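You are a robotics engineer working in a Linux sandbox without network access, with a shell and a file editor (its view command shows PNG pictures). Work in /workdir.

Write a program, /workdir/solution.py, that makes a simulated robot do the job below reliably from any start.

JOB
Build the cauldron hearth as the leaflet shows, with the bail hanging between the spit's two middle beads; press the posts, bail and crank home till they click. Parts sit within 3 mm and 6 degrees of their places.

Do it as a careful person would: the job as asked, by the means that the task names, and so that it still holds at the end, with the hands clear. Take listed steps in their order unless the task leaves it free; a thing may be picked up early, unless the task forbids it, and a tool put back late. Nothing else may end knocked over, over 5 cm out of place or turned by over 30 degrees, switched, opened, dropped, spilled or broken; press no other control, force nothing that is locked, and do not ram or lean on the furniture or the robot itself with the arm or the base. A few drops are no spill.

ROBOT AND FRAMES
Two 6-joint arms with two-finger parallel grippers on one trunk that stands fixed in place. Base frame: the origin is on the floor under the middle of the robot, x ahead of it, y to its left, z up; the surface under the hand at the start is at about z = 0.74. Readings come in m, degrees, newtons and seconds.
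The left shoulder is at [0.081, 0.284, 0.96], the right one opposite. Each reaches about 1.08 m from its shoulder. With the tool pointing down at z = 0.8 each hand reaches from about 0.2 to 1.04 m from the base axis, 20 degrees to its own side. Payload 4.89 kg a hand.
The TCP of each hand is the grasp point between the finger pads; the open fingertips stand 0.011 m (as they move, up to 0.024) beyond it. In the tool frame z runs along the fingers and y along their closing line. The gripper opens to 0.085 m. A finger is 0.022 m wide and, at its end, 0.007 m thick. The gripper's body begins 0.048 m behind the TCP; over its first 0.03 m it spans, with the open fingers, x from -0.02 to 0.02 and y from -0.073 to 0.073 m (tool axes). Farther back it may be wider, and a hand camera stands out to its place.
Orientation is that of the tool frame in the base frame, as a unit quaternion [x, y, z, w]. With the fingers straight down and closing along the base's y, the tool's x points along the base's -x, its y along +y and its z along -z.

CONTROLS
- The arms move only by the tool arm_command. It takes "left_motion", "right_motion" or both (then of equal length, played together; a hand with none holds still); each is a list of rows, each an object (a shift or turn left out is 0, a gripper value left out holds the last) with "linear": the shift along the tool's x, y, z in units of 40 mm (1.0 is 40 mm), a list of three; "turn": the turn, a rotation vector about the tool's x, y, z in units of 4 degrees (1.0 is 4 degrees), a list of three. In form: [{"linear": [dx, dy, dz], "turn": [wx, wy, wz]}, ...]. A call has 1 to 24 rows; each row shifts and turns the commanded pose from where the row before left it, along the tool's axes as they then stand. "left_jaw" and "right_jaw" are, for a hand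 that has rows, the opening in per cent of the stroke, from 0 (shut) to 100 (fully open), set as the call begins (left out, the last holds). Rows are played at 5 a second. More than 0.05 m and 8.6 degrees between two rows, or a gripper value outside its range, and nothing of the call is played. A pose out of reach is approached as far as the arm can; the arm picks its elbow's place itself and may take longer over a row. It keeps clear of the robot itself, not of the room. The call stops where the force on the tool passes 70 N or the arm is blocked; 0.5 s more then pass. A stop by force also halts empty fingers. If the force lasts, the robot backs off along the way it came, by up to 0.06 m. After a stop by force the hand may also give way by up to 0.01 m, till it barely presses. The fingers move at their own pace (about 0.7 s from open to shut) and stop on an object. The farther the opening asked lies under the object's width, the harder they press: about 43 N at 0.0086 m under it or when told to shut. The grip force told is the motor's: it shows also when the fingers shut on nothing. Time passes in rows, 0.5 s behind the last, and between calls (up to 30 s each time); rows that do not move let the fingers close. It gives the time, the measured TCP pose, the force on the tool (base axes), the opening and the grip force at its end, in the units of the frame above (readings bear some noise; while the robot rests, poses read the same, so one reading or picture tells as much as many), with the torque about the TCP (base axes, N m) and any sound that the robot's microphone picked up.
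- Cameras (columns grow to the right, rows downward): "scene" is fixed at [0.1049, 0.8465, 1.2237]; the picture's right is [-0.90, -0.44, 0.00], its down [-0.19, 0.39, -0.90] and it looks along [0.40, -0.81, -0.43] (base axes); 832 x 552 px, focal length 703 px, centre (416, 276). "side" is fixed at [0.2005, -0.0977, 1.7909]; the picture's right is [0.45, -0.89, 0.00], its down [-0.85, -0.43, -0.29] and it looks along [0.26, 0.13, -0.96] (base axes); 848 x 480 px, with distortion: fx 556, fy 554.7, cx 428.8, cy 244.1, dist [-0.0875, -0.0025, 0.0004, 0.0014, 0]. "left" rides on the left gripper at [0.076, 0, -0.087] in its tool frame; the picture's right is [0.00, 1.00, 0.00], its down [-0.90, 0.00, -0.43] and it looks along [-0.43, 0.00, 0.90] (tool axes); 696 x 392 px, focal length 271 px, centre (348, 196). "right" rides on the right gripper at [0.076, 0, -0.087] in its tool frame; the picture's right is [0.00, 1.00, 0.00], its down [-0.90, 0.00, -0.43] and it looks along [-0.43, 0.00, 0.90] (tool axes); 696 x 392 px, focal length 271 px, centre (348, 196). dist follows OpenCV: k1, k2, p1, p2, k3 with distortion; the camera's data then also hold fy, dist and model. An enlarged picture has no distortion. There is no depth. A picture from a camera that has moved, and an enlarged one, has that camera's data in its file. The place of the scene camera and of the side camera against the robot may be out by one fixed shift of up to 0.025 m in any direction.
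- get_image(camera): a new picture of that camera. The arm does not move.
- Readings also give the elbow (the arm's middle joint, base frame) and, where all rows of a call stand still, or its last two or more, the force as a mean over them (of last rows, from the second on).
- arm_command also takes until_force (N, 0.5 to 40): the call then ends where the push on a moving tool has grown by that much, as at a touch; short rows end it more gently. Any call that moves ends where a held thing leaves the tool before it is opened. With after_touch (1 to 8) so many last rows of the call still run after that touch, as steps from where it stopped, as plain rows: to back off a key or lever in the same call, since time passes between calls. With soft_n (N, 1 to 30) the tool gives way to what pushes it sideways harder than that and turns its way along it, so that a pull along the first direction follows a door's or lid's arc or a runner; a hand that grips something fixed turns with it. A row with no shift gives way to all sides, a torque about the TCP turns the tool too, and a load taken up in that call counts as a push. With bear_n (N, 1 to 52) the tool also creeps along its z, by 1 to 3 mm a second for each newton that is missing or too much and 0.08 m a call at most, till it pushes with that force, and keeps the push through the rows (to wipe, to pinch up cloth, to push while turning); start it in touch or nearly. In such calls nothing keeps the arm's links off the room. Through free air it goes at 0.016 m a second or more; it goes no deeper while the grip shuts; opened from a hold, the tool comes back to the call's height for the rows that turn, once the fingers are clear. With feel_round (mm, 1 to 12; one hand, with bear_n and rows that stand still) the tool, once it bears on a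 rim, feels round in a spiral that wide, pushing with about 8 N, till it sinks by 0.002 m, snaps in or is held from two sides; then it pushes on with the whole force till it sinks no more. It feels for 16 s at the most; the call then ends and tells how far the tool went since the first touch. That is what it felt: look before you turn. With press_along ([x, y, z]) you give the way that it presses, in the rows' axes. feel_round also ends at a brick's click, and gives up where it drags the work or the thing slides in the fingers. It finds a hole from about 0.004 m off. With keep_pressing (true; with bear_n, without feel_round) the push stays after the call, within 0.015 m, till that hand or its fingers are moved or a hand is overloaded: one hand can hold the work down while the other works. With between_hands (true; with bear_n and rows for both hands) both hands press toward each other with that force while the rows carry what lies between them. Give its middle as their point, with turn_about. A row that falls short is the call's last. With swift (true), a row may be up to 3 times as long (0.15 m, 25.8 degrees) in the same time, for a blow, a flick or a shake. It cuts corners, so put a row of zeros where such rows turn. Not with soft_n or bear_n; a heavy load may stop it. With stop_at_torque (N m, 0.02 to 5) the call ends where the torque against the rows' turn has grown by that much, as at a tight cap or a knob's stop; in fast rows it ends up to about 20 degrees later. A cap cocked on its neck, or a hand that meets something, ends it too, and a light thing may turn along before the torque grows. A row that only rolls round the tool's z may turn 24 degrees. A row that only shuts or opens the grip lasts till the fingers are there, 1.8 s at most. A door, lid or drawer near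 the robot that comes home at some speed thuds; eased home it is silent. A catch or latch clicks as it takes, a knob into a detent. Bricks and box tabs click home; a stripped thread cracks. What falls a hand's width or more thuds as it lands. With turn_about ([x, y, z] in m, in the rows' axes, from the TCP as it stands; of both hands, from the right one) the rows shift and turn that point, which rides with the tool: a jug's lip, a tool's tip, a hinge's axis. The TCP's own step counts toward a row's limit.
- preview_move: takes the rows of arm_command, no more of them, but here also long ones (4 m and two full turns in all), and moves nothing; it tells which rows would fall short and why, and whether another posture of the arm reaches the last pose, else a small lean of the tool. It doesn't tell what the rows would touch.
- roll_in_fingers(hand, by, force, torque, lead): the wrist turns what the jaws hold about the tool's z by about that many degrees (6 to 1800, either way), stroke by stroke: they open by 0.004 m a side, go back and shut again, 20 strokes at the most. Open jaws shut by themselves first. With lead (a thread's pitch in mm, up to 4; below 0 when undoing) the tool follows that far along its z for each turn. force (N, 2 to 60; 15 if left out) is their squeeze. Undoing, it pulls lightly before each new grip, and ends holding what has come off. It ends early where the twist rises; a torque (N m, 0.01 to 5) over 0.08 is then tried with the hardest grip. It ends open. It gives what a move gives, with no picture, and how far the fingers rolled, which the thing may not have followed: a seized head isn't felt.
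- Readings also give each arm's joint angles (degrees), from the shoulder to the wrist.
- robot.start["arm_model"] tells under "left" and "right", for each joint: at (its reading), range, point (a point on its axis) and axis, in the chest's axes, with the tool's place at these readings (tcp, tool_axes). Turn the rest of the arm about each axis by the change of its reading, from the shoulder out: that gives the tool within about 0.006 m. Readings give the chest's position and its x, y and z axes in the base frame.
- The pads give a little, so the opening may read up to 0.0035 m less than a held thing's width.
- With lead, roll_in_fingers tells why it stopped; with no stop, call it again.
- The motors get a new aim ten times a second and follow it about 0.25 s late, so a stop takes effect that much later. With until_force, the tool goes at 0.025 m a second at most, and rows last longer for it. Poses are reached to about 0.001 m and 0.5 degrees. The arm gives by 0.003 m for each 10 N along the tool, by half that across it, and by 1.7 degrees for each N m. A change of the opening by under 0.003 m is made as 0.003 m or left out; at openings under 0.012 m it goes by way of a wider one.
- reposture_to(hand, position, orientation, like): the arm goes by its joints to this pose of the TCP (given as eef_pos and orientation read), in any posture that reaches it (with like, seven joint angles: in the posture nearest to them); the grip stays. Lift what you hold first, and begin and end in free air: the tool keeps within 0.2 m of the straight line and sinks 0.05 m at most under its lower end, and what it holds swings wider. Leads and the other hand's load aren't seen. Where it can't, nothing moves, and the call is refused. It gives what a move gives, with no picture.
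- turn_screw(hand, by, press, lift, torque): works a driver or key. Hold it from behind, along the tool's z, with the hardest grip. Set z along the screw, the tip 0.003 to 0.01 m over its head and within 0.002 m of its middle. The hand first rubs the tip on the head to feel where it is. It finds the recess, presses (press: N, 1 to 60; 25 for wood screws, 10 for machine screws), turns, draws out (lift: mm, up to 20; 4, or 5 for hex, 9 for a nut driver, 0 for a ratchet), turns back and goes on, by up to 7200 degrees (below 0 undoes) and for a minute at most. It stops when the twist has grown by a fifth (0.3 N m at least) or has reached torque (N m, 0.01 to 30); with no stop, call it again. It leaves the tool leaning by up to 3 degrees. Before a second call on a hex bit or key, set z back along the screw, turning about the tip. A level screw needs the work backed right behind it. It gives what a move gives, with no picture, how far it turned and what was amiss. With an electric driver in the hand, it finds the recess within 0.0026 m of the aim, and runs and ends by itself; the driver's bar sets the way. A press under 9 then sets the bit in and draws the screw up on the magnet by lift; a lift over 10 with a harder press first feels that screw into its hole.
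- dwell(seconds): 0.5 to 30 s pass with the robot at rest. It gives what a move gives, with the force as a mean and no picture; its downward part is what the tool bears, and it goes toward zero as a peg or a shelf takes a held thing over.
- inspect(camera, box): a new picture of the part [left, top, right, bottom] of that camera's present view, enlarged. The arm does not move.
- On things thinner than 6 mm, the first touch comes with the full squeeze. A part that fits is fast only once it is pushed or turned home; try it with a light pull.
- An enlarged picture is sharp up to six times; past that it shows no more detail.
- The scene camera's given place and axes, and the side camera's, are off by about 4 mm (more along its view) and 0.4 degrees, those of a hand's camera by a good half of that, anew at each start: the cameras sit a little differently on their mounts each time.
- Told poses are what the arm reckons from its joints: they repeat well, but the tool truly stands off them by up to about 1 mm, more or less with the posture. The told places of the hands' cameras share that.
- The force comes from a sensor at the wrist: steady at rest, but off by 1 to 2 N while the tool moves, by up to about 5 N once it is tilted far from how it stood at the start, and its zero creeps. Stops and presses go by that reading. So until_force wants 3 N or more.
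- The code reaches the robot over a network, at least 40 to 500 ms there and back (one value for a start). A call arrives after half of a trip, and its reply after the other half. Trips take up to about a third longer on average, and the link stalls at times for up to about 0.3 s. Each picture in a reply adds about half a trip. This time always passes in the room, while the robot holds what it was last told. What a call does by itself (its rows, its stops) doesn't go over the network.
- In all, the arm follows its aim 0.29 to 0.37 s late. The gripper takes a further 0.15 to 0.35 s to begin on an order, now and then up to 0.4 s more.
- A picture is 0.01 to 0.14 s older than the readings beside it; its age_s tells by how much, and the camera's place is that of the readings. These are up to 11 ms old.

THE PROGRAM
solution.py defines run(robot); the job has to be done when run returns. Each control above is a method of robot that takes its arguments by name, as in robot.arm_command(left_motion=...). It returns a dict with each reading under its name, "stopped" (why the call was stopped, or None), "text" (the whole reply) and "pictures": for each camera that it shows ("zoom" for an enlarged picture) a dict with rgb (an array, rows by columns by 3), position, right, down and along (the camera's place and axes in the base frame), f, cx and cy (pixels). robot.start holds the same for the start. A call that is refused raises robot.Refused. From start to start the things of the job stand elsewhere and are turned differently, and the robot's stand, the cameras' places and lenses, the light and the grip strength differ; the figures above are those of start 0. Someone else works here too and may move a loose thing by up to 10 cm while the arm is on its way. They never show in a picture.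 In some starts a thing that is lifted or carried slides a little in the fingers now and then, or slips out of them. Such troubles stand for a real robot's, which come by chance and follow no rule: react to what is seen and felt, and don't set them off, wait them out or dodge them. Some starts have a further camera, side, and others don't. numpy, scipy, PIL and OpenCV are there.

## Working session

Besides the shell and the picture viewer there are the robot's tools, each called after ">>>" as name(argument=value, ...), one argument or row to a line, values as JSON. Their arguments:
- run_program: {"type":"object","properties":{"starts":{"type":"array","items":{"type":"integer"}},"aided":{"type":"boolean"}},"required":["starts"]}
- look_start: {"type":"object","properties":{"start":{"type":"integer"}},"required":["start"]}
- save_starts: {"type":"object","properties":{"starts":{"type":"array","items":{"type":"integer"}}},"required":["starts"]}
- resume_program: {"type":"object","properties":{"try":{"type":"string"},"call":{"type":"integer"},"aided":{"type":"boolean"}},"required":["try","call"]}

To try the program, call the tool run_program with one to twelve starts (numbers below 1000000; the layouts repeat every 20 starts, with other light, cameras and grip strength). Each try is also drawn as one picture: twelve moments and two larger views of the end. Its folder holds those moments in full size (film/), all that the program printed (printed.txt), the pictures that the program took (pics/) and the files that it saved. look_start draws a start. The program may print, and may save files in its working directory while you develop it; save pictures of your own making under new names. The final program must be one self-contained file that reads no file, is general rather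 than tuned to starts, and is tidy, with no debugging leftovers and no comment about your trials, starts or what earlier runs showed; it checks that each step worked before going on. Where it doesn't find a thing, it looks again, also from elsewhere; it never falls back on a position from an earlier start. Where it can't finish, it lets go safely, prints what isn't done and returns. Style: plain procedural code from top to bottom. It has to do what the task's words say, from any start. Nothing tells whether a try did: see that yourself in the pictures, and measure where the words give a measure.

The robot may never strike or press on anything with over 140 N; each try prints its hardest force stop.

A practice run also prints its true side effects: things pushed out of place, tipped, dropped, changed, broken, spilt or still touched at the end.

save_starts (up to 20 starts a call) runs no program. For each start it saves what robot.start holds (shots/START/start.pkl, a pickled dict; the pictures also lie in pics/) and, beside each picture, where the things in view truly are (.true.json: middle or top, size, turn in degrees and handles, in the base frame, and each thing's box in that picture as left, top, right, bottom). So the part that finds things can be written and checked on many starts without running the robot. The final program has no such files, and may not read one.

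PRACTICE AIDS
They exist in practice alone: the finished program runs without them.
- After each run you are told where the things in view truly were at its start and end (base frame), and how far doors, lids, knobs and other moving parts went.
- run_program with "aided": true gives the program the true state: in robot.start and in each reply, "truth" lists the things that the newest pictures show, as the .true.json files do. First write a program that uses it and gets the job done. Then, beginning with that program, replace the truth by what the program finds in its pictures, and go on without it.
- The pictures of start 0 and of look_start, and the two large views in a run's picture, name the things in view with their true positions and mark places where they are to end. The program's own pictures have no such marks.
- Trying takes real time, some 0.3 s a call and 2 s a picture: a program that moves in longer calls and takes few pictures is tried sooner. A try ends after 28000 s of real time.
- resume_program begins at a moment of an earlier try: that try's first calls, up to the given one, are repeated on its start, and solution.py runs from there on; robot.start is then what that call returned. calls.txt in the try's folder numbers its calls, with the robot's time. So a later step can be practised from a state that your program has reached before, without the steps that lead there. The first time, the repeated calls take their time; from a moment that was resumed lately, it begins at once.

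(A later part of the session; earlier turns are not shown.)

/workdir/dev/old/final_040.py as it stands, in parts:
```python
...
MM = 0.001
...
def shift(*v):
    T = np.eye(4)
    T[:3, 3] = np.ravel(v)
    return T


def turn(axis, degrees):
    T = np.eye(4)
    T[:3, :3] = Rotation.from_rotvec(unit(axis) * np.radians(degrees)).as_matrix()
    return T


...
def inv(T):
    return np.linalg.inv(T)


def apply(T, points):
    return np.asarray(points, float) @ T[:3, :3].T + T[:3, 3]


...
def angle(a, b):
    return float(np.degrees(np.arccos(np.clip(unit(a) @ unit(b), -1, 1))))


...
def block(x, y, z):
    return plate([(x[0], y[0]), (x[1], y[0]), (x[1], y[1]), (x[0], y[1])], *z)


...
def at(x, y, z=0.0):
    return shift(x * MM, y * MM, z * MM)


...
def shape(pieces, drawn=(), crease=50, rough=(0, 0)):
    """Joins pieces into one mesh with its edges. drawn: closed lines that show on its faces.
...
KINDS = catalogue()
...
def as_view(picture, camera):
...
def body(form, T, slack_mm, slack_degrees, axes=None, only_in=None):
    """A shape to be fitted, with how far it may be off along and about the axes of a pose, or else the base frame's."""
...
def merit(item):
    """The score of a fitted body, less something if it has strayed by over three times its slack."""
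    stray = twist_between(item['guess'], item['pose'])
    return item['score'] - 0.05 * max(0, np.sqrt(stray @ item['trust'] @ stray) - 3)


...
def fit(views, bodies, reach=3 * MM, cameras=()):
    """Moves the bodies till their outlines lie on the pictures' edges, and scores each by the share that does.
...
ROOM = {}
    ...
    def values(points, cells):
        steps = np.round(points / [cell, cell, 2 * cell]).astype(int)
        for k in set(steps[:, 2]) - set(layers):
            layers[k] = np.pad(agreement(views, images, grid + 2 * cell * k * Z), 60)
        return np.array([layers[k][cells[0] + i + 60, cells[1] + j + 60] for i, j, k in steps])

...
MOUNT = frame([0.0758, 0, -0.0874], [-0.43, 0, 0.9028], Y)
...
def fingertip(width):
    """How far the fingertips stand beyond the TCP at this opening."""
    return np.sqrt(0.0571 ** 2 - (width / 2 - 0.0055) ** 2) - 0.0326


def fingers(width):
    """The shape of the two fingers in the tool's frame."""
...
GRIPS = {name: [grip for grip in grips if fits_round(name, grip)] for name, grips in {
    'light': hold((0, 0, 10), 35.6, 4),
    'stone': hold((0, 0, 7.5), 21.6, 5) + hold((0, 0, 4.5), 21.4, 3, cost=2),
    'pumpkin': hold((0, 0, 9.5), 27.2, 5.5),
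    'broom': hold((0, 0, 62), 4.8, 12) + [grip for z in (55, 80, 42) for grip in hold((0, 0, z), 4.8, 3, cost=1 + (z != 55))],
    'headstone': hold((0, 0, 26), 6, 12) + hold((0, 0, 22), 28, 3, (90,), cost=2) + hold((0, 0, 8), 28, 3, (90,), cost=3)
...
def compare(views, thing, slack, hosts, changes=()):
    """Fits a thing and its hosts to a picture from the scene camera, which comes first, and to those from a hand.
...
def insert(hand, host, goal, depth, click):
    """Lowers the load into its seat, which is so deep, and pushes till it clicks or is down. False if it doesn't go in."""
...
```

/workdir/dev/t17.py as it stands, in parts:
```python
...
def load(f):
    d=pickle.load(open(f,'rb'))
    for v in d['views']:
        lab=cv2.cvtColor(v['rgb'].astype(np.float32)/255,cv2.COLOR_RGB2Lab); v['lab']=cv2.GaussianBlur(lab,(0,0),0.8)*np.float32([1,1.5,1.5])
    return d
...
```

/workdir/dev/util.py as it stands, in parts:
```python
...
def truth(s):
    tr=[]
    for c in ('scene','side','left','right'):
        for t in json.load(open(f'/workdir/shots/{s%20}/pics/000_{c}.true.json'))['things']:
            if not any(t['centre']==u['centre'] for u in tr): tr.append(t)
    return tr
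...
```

View /tmp/a.png

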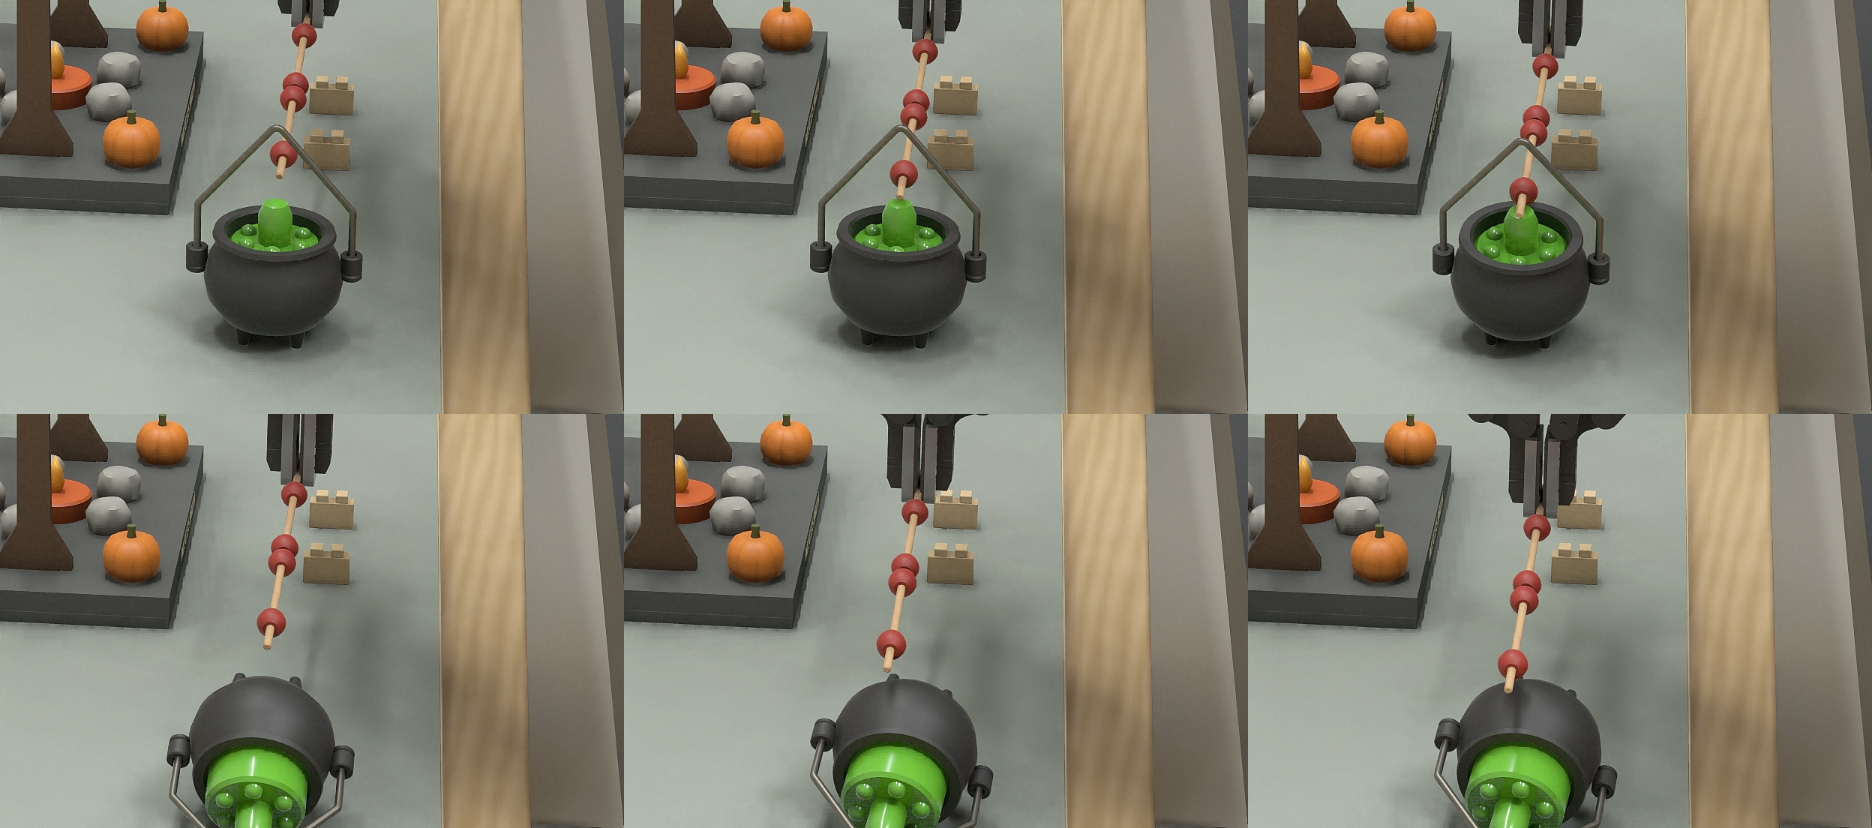

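```bash
cd /workdir; for r in 038 040; do for d in runs/${r}_*; do echo $d $(stat -c %y $d/solution.py | cut -c6-19) $(stat -c %y $d/film.png | cut -c6-19) $(ls -tr --time-style=+%T -l $d/pics | sed -n '2p;$p' | awk '{print $6}'); done; done; ls runs/*/*measure_spit* | wc -l; ls runs/038*/*measure_spit* | head -50; cat dev/ck.py; nproc; sed -n 385,493p solution.py
```

```text
runs/038_start132 12-30 21:18:44 01-01 00:00:00 00:00:00 00:00:00
runs/038_start133 12-30 21:18:32 01-01 00:00:00 00:00:00 00:00:00
runs/038_start134 12-30 21:18:45 01-01 00:00:00 00:00:00 00:00:00
runs/038_start135 12-30 21:19:03 01-01 00:00:00 00:00:00 00:00:00
runs/038_start136 12-30 21:19:00 01-01 00:00:00 00:00:00 00:00:00
runs/038_start137 12-30 21:18:46 01-01 00:00:00 00:00:00 00:00:00
runs/038_start138 12-30 21:19:00 01-01 00:00:00 00:00:00 00:00:00
runs/038_start139 12-30 21:18:32 01-01 00:00:00 00:00:00 00:00:00
runs/038_start140 12-30 21:18:31 01-01 00:00:00 00:00:00 00:00:00
runs/038_start141 12-30 21:18:31 01-01 00:00:00 00:00:00 00:00:00
runs/038_start142 12-30 21:19:00 01-01 00:00:00 00:00:00 00:00:00
runs/038_start143 12-30 21:18:47 01-01 00:00:00 00:00:00 00:00:00
runs/040_start144 12-31 00:29:02 01-01 00:00:00 00:00:00 00:00:00
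runs/040_start145 12-31 00:30:10 01-01 00:00:00 00:00:00 00:00:00
runs/040_start166 12-31 00:30:10 01-01 00:00:00 00:00:00 00:00:00
runs/040_start187 12-31 00:30:08 01-01 00:00:00 00:00:00 00:00:00
runs/040_start208 12-31 00:29:38 01-01 00:00:00 00:00:00 00:00:00
runs/040_start229 12-31 00:29:36 01-01 00:00:00 00:00:00 00:00:00
runs/040_start250 12-31 00:30:12 01-01 00:00:00 00:00:00 00:00:00
runs/040_start271 12-31 00:29:36 01-01 00:00:00 00:00:00 00:00:00
runs/040_start295 12-31 00:29:03 01-01 00:00:00 00:00:00 00:00:00
runs/040_start316 12-31 00:29:03 01-01 00:00:00 00:00:00 00:00:00
runs/040_start337 12-31 00:29:03 01-01 00:00:00 00:00:00 00:00:00
runs/040_start362 12-31 00:29:37 01-01 00:00:00 00:00:00 00:00:00
508
import sys, zlib, base64; sys.path.insert(0,'/workdir/dev')
from util import *
def boot(g, run, tag):
    load_src(g); exec(open('/workdir/dev/devlog.py').read(), g)
    g['log'] = lambda *a: print(*a); g['snap'] = lambda *a: None
    g['restore'](base64.b64encode(zlib.compress(open(f'/workdir/runs/{run}/state_{tag}.pkl','rb').read())), None)
def scans(g, run, upto, n):
    fs=sorted(glob.glob(f'/workdir/runs/{run}/pics/*_zoom.json'), key=lambda f:int(os.path.basename(f).split('_')[0])); out=[]
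    for f in fs[::-1]:
        if int(os.path.basename(f).split('_')[0])>upto: continue
        p=json.load(open(f))
        if p['position'][2]>1.15 and p['position'][0]>0.2 and p['f']<520:
            p['rgb']=cv2.imread(f[:-4]+'png')[...,::-1].copy(); out.append(g['as_view'](p,g['CAMERAS']['left' if p['position'][1]>0 else 'right']))
            if len(out)==n: break
    return out[::-1]
def show(g, views, items, path='/tmp/a.png', size=130, zoom=3):
    rows=[]
    for entry,T in items:
        ims=[]; c=g['apply'](T,entry['middle'])
        for v in (g['best_views'](c,views)*4)[:4]:
            u=g['project'](v,c)[0]; M=np.array([[zoom,0,size*zoom/2-zoom*u[0]+(zoom-1)/2*0],[0,zoom,size*zoom/2-zoom*u[1]]],float)
            im=cv2.warpAffine(v['rgb'][...,::-1].copy(),M,(int(size*zoom),int(size*zoom)),flags=cv2.INTER_CUBIC)
            for a,b in g['project'](v,g['apply'](T,g['outline'](v,entry['form'],T,count=60)[0]))[0]@M[:,:2].T+M[:,2]: cv2.circle(im,(int(a),int(b)),1,(255,0,0),-1)
            ims.append(im)
        rows.append(np.hstack(ims))
    cv2.imwrite(path,np.vstack(rows))
2
        2 * (2 * here - before - after), 1e-6)
    best = np.argsort(-peaks, axis=1)[:, :4]
    peaks = np.take_along_axis(peaks, best, 1)
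    return np.take_along_axis(exact, best, 1) * (peaks > 0), peaks ** 2 / (peaks ** 2 + 1.2 ** 2)


def body(form, T, slack_mm, slack_degrees, axes=None, only_in=None):
    """A shape to be fitted, with how far it may be off along and about the axes of a pose, or else the base frame's."""
    axes = shift(T[:3, 3]) if axes is None else axes
    slack = np.r_[np.ones(3) * slack_mm * MM, np.radians(np.ones(3) * slack_degrees)]
    carry = np.eye(6)
    carry[:3, 3:] = np.cross(np.eye(3), axes[:3, 3] - T[:3, 3]).T
    carry = np.kron(np.eye(2), axes[:3, :3].T) @ carry / slack[:, None]
    return dict(form=form, pose=T, guess=T, trust=carry.T @ carry, only_in=only_in)


def merit(item):
    """The score of a fitted body, less something if it has strayed by over three times its slack."""
    stray = twist_between(item['guess'], item['pose'])
    return item['score'] - 0.05 * max(0, np.sqrt(stray @ item['trust'] @ stray) - 3)


def matches(view, item, others, reach):
    """Edges near a body's outline (offsets in m), and how a shift or turn of the body changes the offsets."""
    local, normals = outline(view, item['form'], item['pose'], others)
    if len(local) < 8:
        return None
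    points = apply(item['pose'], local)
    pixels, depth = project(view, points)
    pixel, (rough, beyond) = np.median(depth) / view['f'], item['form']['rough']
    offsets, clearness = edges_near(view, pixels, normals, max(3.0, reach / pixel, 2.5 * rough / pixel))
    push = np.c_[normals, -(normals * (pixels - view['centre'])).sum(1) / view['f']] @ view['pose'][:3, :3].T
    return dict(points=points, push=push, offsets=offsets * (depth / view['f'])[:, None], clearness=clearness,
                blur=np.maximum(pixel, rough * (np.hypot(local[:, :1], local[:, 1:2]) > beyond)))


def lever(match, origin):
    return np.c_[match['push'], np.cross(match['points'] - origin, match['push'])]


def fit(views, bodies, reach=3 * MM, cameras=()):
    """Moves the bodies till their outlines lie on the pictures' edges, and scores each by the share that does.

    cameras: (views, slack in mm, slack in degrees) for views whose common camera may be off too.
    """
    cameras = [(group, body(None, np.eye(4), mm, degrees)) for group, mm, degrees in cameras]
    unknowns = list(bodies) + [error for _, error in cameras]
    size = 6 * len(unknowns)
    reaches = [reach * 0.6 ** k for k in range(12) if reach * 0.6 ** k > 0.5 * MM] + [0.5 * MM, 0.4 * MM]
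    for reach in reaches:
        found = []
        for view in views:
            present = [b for b in bodies if b['only_in'] is None or b['only_in'] is view]
            for item in present:
                n = [b is item for b in bodies].index(True)
                match = matches(view, item, [(b['form'], b['pose']) for b in present if b is not item], reach)
                if match is None:
                    continue
                J = np.zeros((len(match['points']), size))
                J[:, 6 * n:6 * n + 6] = lever(match, item['pose'][:3, 3])
                for k, (group, _) in enumerate(cameras, len(bodies)):
                    if any(view is member for member in group):
                        J[:, 6 * k:6 * k + 6] = -lever(match, view['pose'][:3, 3]) @ np.kron(
                            np.eye(2), view['pose'][:3, :3])
                found.append((item, match, J))
        step = np.zeros(size)
        for width in reach * np.array([0.6, 0.5, 0.4, 0.35]):
            H, g = np.zeros((size, size)), np.zeros(size)
            for n, item in enumerate(unknowns):
                H[6 * n:6 * n + 6, 6 * n:6 * n + 6] = item['trust']
                g[6 * n:6 * n + 6] = item['trust'] @ twist_between(item['pose'], item['guess'])
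            for _, match, J in found:
                spread = np.maximum(width, 0.7 * match['blur'])
                odds = match['clearness'] * np.exp(-0.5 * ((match['offsets'] - (J @ step)[:, None]) / spread) ** 2)
                odds *= min(1.0, 60 / len(J)) / (odds.sum(1, keepdims=True) + 0.15) / spread ** 2
                H += J.T @ (J * odds.sum(1)[:, None])
                g += J.T @ (odds * match['offsets']).sum(1)
            step = np.linalg.solve(H, g)
        for n, item in enumerate(unknowns):
            item['pose'] = nudged(item['pose'], step[6 * n:6 * n + 6])
            item['doubt'] = np.sqrt(np.diag(np.linalg.inv(H))[6 * n:6 * n + 6])
        for k, (group, _) in enumerate(cameras, len(bodies)):
            for view in group:
                view['pose'] = view['pose'] @ nudged(np.eye(4), step[6 * k:6 * k + 6])
    for item in bodies:
        hits = [(m['clearness'] * (abs(m['offsets'] - (J @ step)[:, None]) < np.maximum(0.3 * MM, m['blur']))).max(1)
                for owner, m, J in found if owner is item]
        item['scores'] = [float(h.mean()) for h in hits]
        item['score'] = float(np.concatenate(hits).mean()) if hits else 0.0



# ---------------------------------------------------------------- finding things

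# Against the mat: log(red / green), log(blue / green) and log(brightness), as (middle, spread).
COLOURS = dict(mat=((0, 0, -0.1), (0.025, 0.025, 0.4)), table=((0.23, -0.23, 0), (0.04, 0.05, 0.4)),
               white=((0.07, -0.02, 0.1), (0.025, 0.06, 0.6)), grey=((0.062, 0.015, 0), (0.025, 0.03, 0.45)),
               slate=((0.035, 0.04, -0.5), (0.03, 0.03, 0.3)), black=((0.06, 0.05, -1.5), (0.06, 0.06, 0.6)),
               ember=((0.8, -0.36, -0.4), (0.12, 0.2, 0.5)), orange=((0.66, -0.8, -0.35), (0.09, 0.18, 0.5)),
               straw=((0.24, -0.63, -0.45), (0.08, 0.16, 0.4)), brown=((0.3, -0.22, -1.1), (0.09, 0.1, 0.35)),
               green=((-0.49, -0.9, 0), (0.15, 0.35, 0.5)), red=((0.9, -0.06, -0.8), (0.25, 0.12, 0.45)),
               brass=((0.19, -0.44, -0.3), (0.07, 0.11, 0.6)), wire=((0.04, -0.03, -0.6), (0.15, 0.15, 0.25)),
               steel=((0.07, 0.01, 0.1), (0.032, 0.045, 1.0)), bark=((0.27, -0.15, -0.75), (0.09, 0.1, 0.5)),
               chalk=((0.055, 0.025, 0.25), (0.025, 0.06, 0.4)))
SIMILAR = (('white', 'chalk', 'grey', 'steel'), ('brown', 'bark'), ('wire', 'slate', 'brown', 'bark', 'black', 'straw'))
WORKSPACE = np.array([[0.15, -0.65], [1.05, 0.65]])
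ROOM = {}
THINGS = []
ls: cannot access 'runs/038*/*measure_spit*': No such file or directory
```

```bash
cd /workdir/dev; ls ../runs/*/*measure_spit* | awk -F/ '{print $3}' | uniq -c | tail -40 | tr '\n' ' '; echo; cat devlog.py | head -60; grep -n "def measure" -A36 src/*.py | head -50; sed -n 298,307p ../solution.py; grep -n "'spit'" ../solution.py | head -5; cat final.py | head -30
```

```text
     10 025_start14      10 025_start15      10 025_start16      10 030_start18      10 030_start26      10 030_start36       6 031_start28       8 031_start29      18 031_start30       6 031_start31      10 031_start32      10 031_start33      10 031_start34      18 031_start35       6 031_start37       6 031_start38      10 031_start47      10 032_start108      10 032_start109      10 032_start110      10 032_start111      10 032_start112      10 032_start113      10 032_start114      10 032_start115      10 032_start116      10 032_start117      10 032_start118      10 032_start119      10 034_start120      10 034_start121      10 034_start122      10 034_start123      10 034_start124      10 034_start125      10 034_start126      10 034_start127      10 034_start128      10 034_start129      10 034_start130 

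import pickle, time, traceback
np.set_printoptions(precision=3, suppress=True, linewidth=220)
DEV = dict(raw=True, n=0, t0=time.time(), file=None, time=0)
def log(*a):
    if DEV['file'] is None: DEV['file'] = open('log.txt', 'w')
    print(f'[{DEV["time"]:.0f}s c{DEV.get("calls", 0)}]', *a, file=DEV['file'], flush=True)
def text(reply):
    known = ('left_', 'right_', 'chest', 'time_s', 'left joints', 'right joints')
    return ' / '.join(l for l in reply['text'].split('\n') if not l.startswith(known)).replace("the force on the tool changed by as much as was asked; the commanded pose now lies on the row's line, as far along as the tool got", 'touch')
def keep(name, view, **extra):
    pickle.dump(dict(view, lab=None, camera=dict(cast=view['camera'].get('cast'), correction=view['camera']['correction']), **extra), open(name + '.pkl', 'wb'))
    return view
def snap(name, views, bodies):
    ims = []
    if not views: return
    for view in views:
        im = (255 * (view['rgb'][..., ::-1] / 255.) ** 0.75).astype(np.uint8).copy()
        for k, b in enumerate(bodies):
            loc, _ = outline(view, b['form'], b['pose'], [(o['form'], o['pose']) for o in bodies if o is not b], count=300)
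            for u, v in project(view, apply(b['pose'], loc))[0]:
                cv2.circle(im, (int(round(u)), int(round(v))), 1, [(255, 0, 0), (255, 0, 255), (0, 160, 0), (255, 255, 0)][k % 4], -1)
        if im.shape[0] != 392: im = cv2.resize(im, None, fx=392 / im.shape[0], fy=392 / im.shape[0], interpolation=cv2.INTER_AREA)
        ims.append(im)
    DEV['n'] += 1
    tag = f'{DEV["n"]:03d}_{name.replace(" ", "")}'
    cv2.imwrite(tag + '.jpg', np.hstack(ims), [cv2.IMWRITE_JPEG_QUALITY, 88])
    if DEV.get('raw'):
        pickle.dump(dict(views=[dict(v, lab=None, camera=dict(cast=v['camera'].get('cast'))) for v in views], poses=[b['pose'] for b in bodies],
                         hands={n: {k: h[k] for k in ('pose', 'width')} for n, h in HANDS.items()}), open(tag + '.pkl', 'wb'))
class Counted:
    def __init__(self, robot): self.r, self.start, self.Refused = robot, robot.start, robot.Refused
    def __getattr__(self, name):
        def call(**kw):
            reply = getattr(self.r, name)(**kw)
            DEV['text'] = text(reply) if name == 'arm_command' else ''
            DEV['grip'] = (reply.get('left_gripper_force'), reply.get('right_gripper_force'))
            DEV['calls'] = DEV.get('calls', 0) + 1; DEV['time'] = reply.get('time_s', DEV['time'])
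            if reply.get('stopped') and 'changed by as much' not in reply['stopped']: log('   STOP', text(reply))
            elif name == 'arm_command' and ('heard' in reply['text'] or 'sound' in reply['text'] or 'click' in reply['text'] or 'thud' in reply['text']): log('   SOUND', text(reply), [k for k in reply if not k.startswith(('left', 'right', 'chest'))])
            return reply
        return call
def tw(A, B): return np.round(twist_between(A, B) * np.array([1e3] * 3 + [57.3] * 3), 1)
def checkpoint(tag):
    cams = {n: dict(c, first=dict(c['first'], camera=None, lab=None, rgb=c['first']['rgb'].shape)) for n, c in CAMERAS.items()}
    room = dict(ROOM, holders=[np.float32(h) for h in ROOM['holders']])
    with open(f'state_{tag}.pkl', 'wb') as f:
        p = pickle.Pickler(f); p.persistent_id = lambda o: next((n for n, e in all_kinds().items() if e is o), None) if type(o) is dict else None
        p.dump(dict(calls=DEV.get('calls', 0), ROOM=room, THINGS=THINGS, HANDS=HANDS, CAMERAS=cams, clicked=STATE.get('clicked')))
    log('CHECKPOINT', tag)
def restore(blob, robot):
    import base64, zlib
    import io
    u = pickle.Unpickler(io.BytesIO(zlib.decompress(base64.b64decode(blob)))); u.persistent_load = lambda n: all_kinds()[n]
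    s = u.load(); STATE['clicked'] = s['clicked']
    STATE['robot'] = robot
    ROOM.update(s['ROOM']); THINGS.extend(s['THINGS']); HANDS.update(s['HANDS']); CAMERAS.update(s['CAMERAS'])
    for c in CAMERAS.values(): c['first'].update(rgb=np.zeros(c['first']['rgb'], np.uint8), camera=c)
    DEV['calls'] = s['calls']
def all_kinds(): return dict(KINDS, **{n + '_bare': e['bare'] for n, e in KINDS.items() if 'bare' in e})
src/80_steps.py:247:def measure(hand, hosts, points):
src/80_steps.py-248-    """Finds how the load sits in the fingers and where its hosts are, as this hand reckons. Gives the first one's pose."""
src/80_steps.py-249-    check_load(hand)
src/80_steps.py-250-    thing = hand['load']
src/80_steps.py-251-    pads = hand['pose'] @ shift(0, 0, fingertip(hand['width']) - 6 * MM)
src/80_steps.py-252-    ups = [thing['pose'][2, :3], hand['origin'][1][2, :3]]
src/80_steps.py-253-    changes = [shift(-up * slide) for up in ups[:1 + (angle(*ups) > 30)]
src/80_steps.py-254-               for slide in MM * np.array([4, 9, 15, 22, 30, 40]) if slide < thing['kind']['radius']]
src/80_steps.py-255-    if thing['name'] in LUMPS:
src/80_steps.py-256-        slack = [0.05, 0.05, 4], 0.05
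src/80_steps.py-257-    elif thing['name'] in GEARS:
src/80_steps.py-258-        slack = [2, 2, 0.05], 0.1, thing['pose']
src/80_steps.py-259-    elif thing['name'] == 'crank':
src/80_steps.py-260-        slack = [2, 2, 0.05], [0.1, 0.1, 10], thing['pose']
src/80_steps.py-261-        changes += [turn(Z, a) for a in (10, -10, 20, -20, 30, -30)]
src/80_steps.py-262-    else:
src/80_steps.py-263-        slack, pivot = ([2, 0.4, 2], [2, 6, 3], pads), inv(thing['pose']) @ pads
src/80_steps.py-264-        changes += [pivot @ turn(Y, a) @ inv(pivot) for a in (8, -8, 16, -16)]
src/80_steps.py-265-    points = np.r_[cloud_of(thing), points]
src/80_steps.py-266-    views = [look('scene', points), look(hand['name'], points)]
src/80_steps.py-267-    if hand['width'] < 8 * MM:
src/80_steps.py-268-        half, tip = hand['width'] / 2 / MM + 1, fingertip(hand['width']) / MM
src/80_steps.py-269-        dark_gap = shape([block((-11, 11), (-half, half), (tip - 62, tip - 1))]), hand['pose']
src/80_steps.py-270-        views = [dict(view, screens=view['screens'] + [dark_gap]) for view in views]
src/80_steps.py-271-    part, seat = compare(views, thing, slack, hosts, 'measure_', changes)
src/80_steps.py-272-    if part is None or abs(hand['width'] - hand['gripping']) > 2.5 * MM:
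src/80_steps.py-273-        hand['sag'] = 0.07
src/80_steps.py-274-        raise Trouble(f'the {thing["name"]} is not to be made out in the fingers')
src/80_steps.py-275-    if thing['name'] not in LUMPS or part[2, 3] < thing['pose'][2, 3] - 2.5 * MM:
src/80_steps.py-276-        hand['grip'] = inv(hand['pose']) @ part
src/80_steps.py-277-    return seat
src/80_steps.py-278-
src/80_steps.py-279-
src/80_steps.py-280-def round_about(T):
src/80_steps.py-281-    return apply(T, MM * np.array(ring(30, 0)))
src/80_steps.py-282-
src/80_steps.py-283-
def as_view(picture, camera):
    told = shift(picture['position'])
    axes = np.column_stack([picture['right'], picture['down'], picture['along']])
    told[:3, :3] = Rotation.from_matrix(axes).as_matrix()
    lab = cv2.cvtColor(picture['rgb'].astype(np.float32) / 255, cv2.COLOR_RGB2Lab)
    return dict(pose=told @ camera['correction'], told=told, camera=camera, f=picture['f'], rgb=picture['rgb'],
                centre=np.array([picture['cx'], picture['cy']]) - 0.5,
                lab=cv2.GaussianBlur(lab, (0, 0), 0.8) * np.float32([1, 1.5, 1.5]), screens=[])


280:        'spit': kind([placed(lathe(bead, 20), at(0, 0, z)) for z in (-63.3, -7.4, 7.4, 63.3)]
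1225:    'spit': hold((0, 0, 93), 3.3, 0, (180,), ways=[(-75, 7, 0, 0), (-90, 7, 0, 1), (-75, 2.5, 0, 2), (-90, 4, 0, 3)])
1312:KIT = {'light': 1, 'pumpkin': 2, 'plug': 1, 'cauldron': 1, 'spit': 1, 'broom': 1, 'post': 2, 'bail': 1, 'big gear': 1,
1891:    spit, grip = named('spit'), hand['grip']
1909:    boxes, around = hand_boxes(3.3 * MM, 0), obstacles([named('spit'), named('full cauldron')])
import ast, glob, re, sys, builtins
src = ''.join(open(f).read() for f in sorted(glob.glob('/workdir/dev/src/*.py')))
drop = set()
def dev(call): return isinstance(call, ast.Call) and isinstance(call.func, ast.Name) and call.func.id in ('log', 'snap', 'checkpoint')
for node in ast.walk(ast.parse(src)):
    if isinstance(node, ast.Expr) and (dev(node.value) or isinstance(node.value, ast.IfExp) and dev(node.value.body)):
        drop |= set(range(node.lineno, node.end_lineno + 1))
out = ''.join(l for n, l in enumerate(src.splitlines(True), 1) if n not in drop and '# DEV' not in l)
out = out.replace("hosts, tag, changes", "hosts, changes").replace("'measure_', ", '').replace("'sits_', ", '')
tree = ast.parse(out)
# checks: unknown names, unused locals, unused globals, long lines
top = {}
for n in tree.body:
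    if isinstance(n, (ast.FunctionDef, ast.ClassDef)): top[n.name] = n
    elif isinstance(n, ast.Assign):
        for t in n.targets:
            for x in ast.walk(t):
                if isinstance(x, ast.Name) and isinstance(x.ctx, ast.Store): top[x.id] = n
    elif isinstance(n, (ast.Import, ast.ImportFrom)):
        for a in n.names: top[a.asname or a.name] = n
loads = [x.id for x in ast.walk(tree) if isinstance(x, ast.Name) and isinstance(x.ctx, ast.Load)]
print('unused globals:', [k for k in top if k not in loads and k != 'run'])
for f in tree.body:
    if isinstance(f, ast.FunctionDef):
        st = {x.id for x in ast.walk(f) if isinstance(x, ast.Name) and isinstance(x.ctx, ast.Store)}
        args = {a.arg for x in ast.walk(f) if isinstance(x, ast.arguments) for a in x.args + x.kwonlyargs + [v for v in (x.vararg, x.kwarg) if v]}
        inner = {x.name for x in ast.walk(f) if isinstance(x, (ast.FunctionDef, ast.ExceptHandler))}
        ld = {x.id for x in ast.walk(f) if isinstance(x, ast.Name) and isinstance(x.ctx, ast.Load)}
        if (st | args) - ld - {'_'}: print('unused in', f.name, (st | args) - ld - {'_'})
        if ld - st - args - inner - set(top) - set(dir(builtins)): print('UNKNOWN in', f.name, ld - st - args - inner - set(top) - set(dir(builtins)))
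```

```bash
cd /workdir/dev; cat > t30.py <<'E'
import sys,time,glob,pickle,json; sys.path.insert(0,'/workdir')
import numpy as np, cv2
np.set_printoptions(precision=2,suppress=True,linewidth=170)
exec(open('/workdir/dev/old/final_040.py').read())
ROOM['table']=0.74
def run_case(views,H,width,guess,host_pose,label,truth):
    pads=H@shift(0,0,fingertip(width)-6*MM)
    for ini in (0,-4,4):
        pivot=inv(guess)@pads
        g=guess@pivot@turn(Y,ini)@inv(pivot)
        part=body(KINDS['spit']['form'],g,[2,0.4,2],[2,6,3],pads); seat=body(KINDS['full cauldron']['form'],host_pose,[2,2,0.8],[0.4,0.4,3])
        pair=views[1:]+[dict(views[0])]
        fit(pair,[part,seat],4*MM,[(pair[-1:],1.5,0.02)])
        far=apply(part['pose'],[0,0,-0.0633])-apply(truth,[0,0,-0.0633])
        print(label,'start',ini,'far bead off',far*1e3,'scores',np.array(part['scores']),'merit %.2f %.2f'%(merit(part),merit(seat)),flush=True)
d='/workdir/runs/040_start187/pics/'
def pic(n):
    p=json.load(open(d+f'{n}_zoom.json')); p['rgb']=cv2.imread(d+f'{n}_zoom.png')[...,::-1].copy(); return as_view(p,dict(correction=np.eye(4)))
sc,hv=pic(603),pic(604)
H=hv['pose']@inv(MOUNT); print(H)
tool=GRIPS['spit'][1]['tool']; guess=H@inv(tool); print(guess)
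C=at(306.5,145,746)
for k in range(2):
    seat=body(KINDS['full cauldron']['form'],C,[4,4,0.5],[0.3,0.3,3]); fg=body(fingers(3*MM),H,0.1,0.05)
    fit([hv,sc],[seat,fg],(20,5)[k]*MM,[([sc],15,0.3)]); C=seat['pose']; print(C[:3,3],seat['scores'],fg['scores'],sc['pose'][:3,3]-sc['told'][:3,3])
gap=shape([block((-11,11),(-2.5,2.5),(fingertip(.003)/MM-62,fingertip(.003)/MM-1))]),H
for v in (sc,hv): v['screens']=[(fingers(3*MM),H),gap]
run_case([sc,hv],H,3*MM,guess,C,'187',guess)
for r in sorted(glob.glob('/workdir/runs/034_*'))[:8]:
    f=sorted(glob.glob(r+'/*measure_spit.pkl'))[0]; p=pickle.load(open(f,'rb'))
    views=[]
    for v in p['views'][::-1]:
        lab=cv2.cvtColor(v['rgb'].astype(np.float32)/255,cv2.COLOR_RGB2Lab)
        views.append(dict(v,lab=cv2.GaussianBlur(lab,(0,0),0.8)*np.float32([1,1.5,1.5])))
    h=min(p['hands'].values(),key=lambda h:h['width'])
    print(r[-12:],'pitch',90-angle(p['poses'][0][:3,2],Z))
    run_case(views,h['pose'],h['width'],p['poses'][0],p['poses'][1],'  ',p['poses'][0])
E
timeout 200 python3 t30.py
```

```text
[[ 0.01  1.   -0.    0.31]
 [ 1.   -0.01  0.    0.05]
 [ 0.   -0.   -1.    0.87]
 [ 0.    0.    0.    1.  ]]
[[ 0.   -1.   -0.01  0.31]
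 [-0.    0.01 -1.    0.14]
 [ 1.    0.   -0.    0.86]
 [ 0.    0.    0.    1.  ]]
[0.3  0.15 0.75] [0.5872480869293213, 0.69051593542099] [0.10064518451690674, 0.33607468008995056] [-0.02 -0.   -0.01]
[0.3  0.15 0.75] [0.605212926864624, 0.6850517988204956] [0.08283914625644684, 0.35670989751815796] [-0.02 -0.   -0.02]
187 start 0 far bead off [-3.18  0.56 -0.5 ] scores [0.72 0.25] merit 0.26 0.71
187 start -4 far bead off [ -3.71   0.64 -10.44] scores [0.59 0.11] merit 0.12 0.68
187 start 4 far bead off [-2.93 -0.14 10.15] scores [0.74 0.11] merit 0.20 0.69
034_start120 pitch 0.5096625147910032
   start 0 far bead off [-0.03  0.04  0.  ] scores [0.71 0.51] merit 0.57 0.76
   start -4 far bead off [-0.43 -0.06 -7.26] scores [0.59 0.18] merit 0.31 0.74
   start 4 far bead off [-0.19 -0.1   9.51] scores [0.6  0.17] merit 0.31 0.74
034_start121 pitch -0.1328278741234783
   start 0 far bead off [-0.12  0.06 -0.07] scores [0.73 0.39] merit 0.51 0.72
   start -4 far bead off [-0.19 -0.36 -9.42] scores [0.56 0.12] merit 0.27 0.70
   start 4 far bead off [-0.09  0.12  6.09] scores [0.6  0.21] merit 0.35 0.70
034_start122 pitch 0.19272110929961173
   start 0 far bead off [ 0.02 -0.04  0.03] scores [0.76 0.47] merit 0.57 0.76
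   start -4 far bead off [ 0.28  0.6  -9.62] scores [0.53 0.23] merit 0.33 0.76
   start 4 far bead off [-0.17 -0.96  8.66] scores [0.71 0.24] merit 0.40 0.75
034_start123 pitch 0.21997769007434442
   start 0 far bead off [ 0.05  0.01 -0.09] scores [0.76 0.21] merit 0.46 0.76
   start -4 far bead off [ 1.23  1.97 -9.35] scores [0.58 0.18] merit 0.37 0.77
   start 4 far bead off [ 0.23  0.02 10.34] scores [0.57 0.19] merit 0.36 0.78
034_start124 pitch -0.1549737898022414
   start 0 far bead off [0.01 0.03 0.01] scores [0.71 0.48] merit 0.56 0.73
   start -4 far bead off [-0.    1.39 -8.21] scores [0.6  0.16] merit 0.32 0.73
   start 4 far bead off [ 0.43 -1.38  9.5 ] scores [0.65 0.16] merit 0.34 0.73
034_start125 pitch -0.1610133927784716
   start 0 far bead off [-0.03 -0.03  0.03] scores [0.73 0.49] merit 0.58 0.76
   start -4 far bead off [ -0.04  -0.   -10.17] scores [0.55 0.21] merit 0.33 0.74
   start 4 far bead off [ 0.06 -1.51  8.45] scores [0.65 0.23] merit 0.39 0.76
034_start126 pitch 0.2054432256396126
   start 0 far bead off [ 0.03  0.   -0.05] scores [0.76 0.54] merit 0.63 0.74
   start -4 far bead off [-0.33  0.36 -9.95] scores [0.55 0.17] merit 0.33 0.76
   start 4 far bead off [-0.26  0.38  8.41] scores [0.65 0.15] merit 0.36 0.75
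034_start127 pitch -0.14315448656088847
   start 0 far bead off [ 0.03 -0.   -0.02] scores [0.73 0.48] merit 0.58 0.72
   start -4 far bead off [ 0.25  0.23 -9.78] scores [0.64 0.18] merit 0.36 0.73
   start 4 far bead off [ 0.07 -0.66 10.5 ] scores [0.73 0.16] merit 0.42 0.72
```

```bash
cd /workdir/dev; cat > t31.py <<'E'
import sys,time,glob,pickle,json; sys.path.insert(0,'/workdir')
import numpy as np, cv2
np.set_printoptions(precision=1,suppress=True,linewidth=170)
exec(open('/workdir/dev/old/final_040.py').read())
ROOM['table']=0.74
screen=lambda views,*a: views
def hosts_for(T):
    if sys.argv[2]=='c': return [dict(name='full cauldron',kind=KINDS['full cauldron'],pose=T,on=None)]
    b=dict(name='base',kind=KINDS['base'],pose=T,on=None)
    return [b]+[dict(name='post',kind=KINDS['post'],pose=T@at(0,y),on=None) for y in (72,-72)]
def go(views,H,width,guess,host,pitches):
    pads=H@shift(0,0,fingertip(width)-6*MM); pivot=inv(guess)@pads
    thing=dict(name='spit',kind=KINDS['spit'],pose=guess,on=None); up=guess[2,:3]
    ch=[shift(-up*s) for s in MM*np.array([4,9,15,22,30,40])]+[pivot@turn(Y,a)@inv(pivot) for a in pitches]
    return compare([dict(v) for v in views],thing,([2,0.4,2],[2,6,3],pads),hosts_for(host),ch)[0]
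OLD=(8,-8,16,-16); NEW=[a for a in np.arange(-9,9.1,1.5) if a]+[16,-16]
rng=np.random.default_rng(int(sys.argv[3]))
for r in sorted(glob.glob('/workdir/runs/'+sys.argv[1])):
    fs=sorted(glob.glob(r+'/*measure_spit.pkl')); f=fs[0] if sys.argv[2]=='c' else fs[-1]; p=pickle.load(open(f,'rb'))
    views=[]
    for v in p['views'][::-1]:
        lab=cv2.cvtColor(v['rgb'].astype(np.float32)/255,cv2.COLOR_RGB2Lab)
        views.append(dict(v,lab=cv2.GaussianBlur(lab,(0,0),0.8)*np.float32([1,1.5,1.5])))
    h=min(p['hands'].values(),key=lambda h:h['width']); truth=p['poses'][0]
    pivot=inv(truth)@h['pose']@shift(0,0,fingertip(h['width'])-6*MM); out=[]; t=time.time()
    for ini in (0,rng.uniform(1.5,6)):
        P=go(views,h['pose'],h['width'],truth@pivot@turn(Y,ini*np.sign(truth[2,0]))@inv(pivot),p['poses'][1],NEW)
        out.append('%.1f: %s'%(ini,None if P is None else (apply(P,[0,0,-0.0633])-apply(truth,[0,0,-0.0633]))*1e3))
    print(r[-12:],*out,'%.1fs'%((time.time()-t)/2),sep='   ',flush=True)
E
export OMP_NUM_THREADS=1 OPENBLAS_NUM_THREADS=1
(timeout 170 python3 t31.py '03[24]_*' c 1 > /tmp/c.txt 2>&1 &) ; timeout 170 python3 t31.py '03[24]_*' s 2 > /tmp/s.txt 2>&1; sleep 1; cat /tmp/c.txt; echo; cat /tmp/s.txt
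```

```text
032_start108   0.0: [ 0.   0.  -0.2]   3.8: [ 0.   0.1 -0.2]   13.3s
032_start109   0.0: [ 0.  -0.  -0.1]   5.8: [-0.   0.  -0.2]   11.7s
032_start110   0.0: [ 0.  -0.   0.2]   2.1: [-0.  -0.   0.2]   12.1s
032_start111   0.0: [ 0.  0. -0.]   5.8: [-0.   0.  -0.1]   10.8s
032_start112   0.0: [ 0.   0.  -0.1]   2.9: [ 0.   0.1 -0.2]   10.8s
032_start113   0.0: [ 0. -0. -0.]   3.4: [ 0. -0.  0.]   10.5s

032_start108   0.0: [-0. -0.  0.]   2.7: [-0. -0.  0.]   12.3s
032_start109   0.0: [ 0.1  0.1 -0.2]   2.8: [ 0.1  0.1 -0.2]   12.0s
032_start110   0.0: [ 0.   0.  -0.1]   5.2: [ 0.   0.  -0.1]   11.7s
032_start111   0.0: [-0. -0.  0.]   1.9: [-0. -0.  0.]   11.5s
032_start112   0.0: [ 0.  -0.1 -0. ]   4.2: [ 0. -0. -0.]   11.8s
032_start113   0.0: [ 0.1  0.1 -0. ]   4.8: [ 0.1  0.1 -0. ]   12.5s
```

```bash
cd /workdir/dev; python3 - <<'E'
f='src/80_steps.py'; s=open(f).read()
old="        changes += [pivot @ turn(Y, a) @ inv(pivot) for a in (8, -8, 16, -16)]\n"
new=("        tilts = (1.5, 3, 4.5, 6, 7.5, 9, 16) if thing['name'] == 'spit' else (8, 16)\n"
     "        changes += [pivot @ turn(Y, side * a) @ inv(pivot) for a in tilts for side in (1, -1)]\n")
assert s.count(old)==1; open(f,'w').write(s.replace(old,new))
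E
python3 final.py; diff old/final_040.py ../solution.py; python3 -c "import ast;ast.parse(open('/workdir/solution.py').read())" && cp ../solution.py old/final_042.py
```

```text
unused globals: []
lines 2231 over 130: 0
1741c1741,1742
<         changes += [pivot @ turn(Y, a) @ inv(pivot) for a in (8, -8, 16, -16)]
---
>         tilts = (1.5, 3, 4.5, 6, 7.5, 9, 16) if thing['name'] == 'spit' else (8, 16)
>         changes += [pivot @ turn(Y, side * a) @ inv(pivot) for a in tilts for side in (1, -1)]
```

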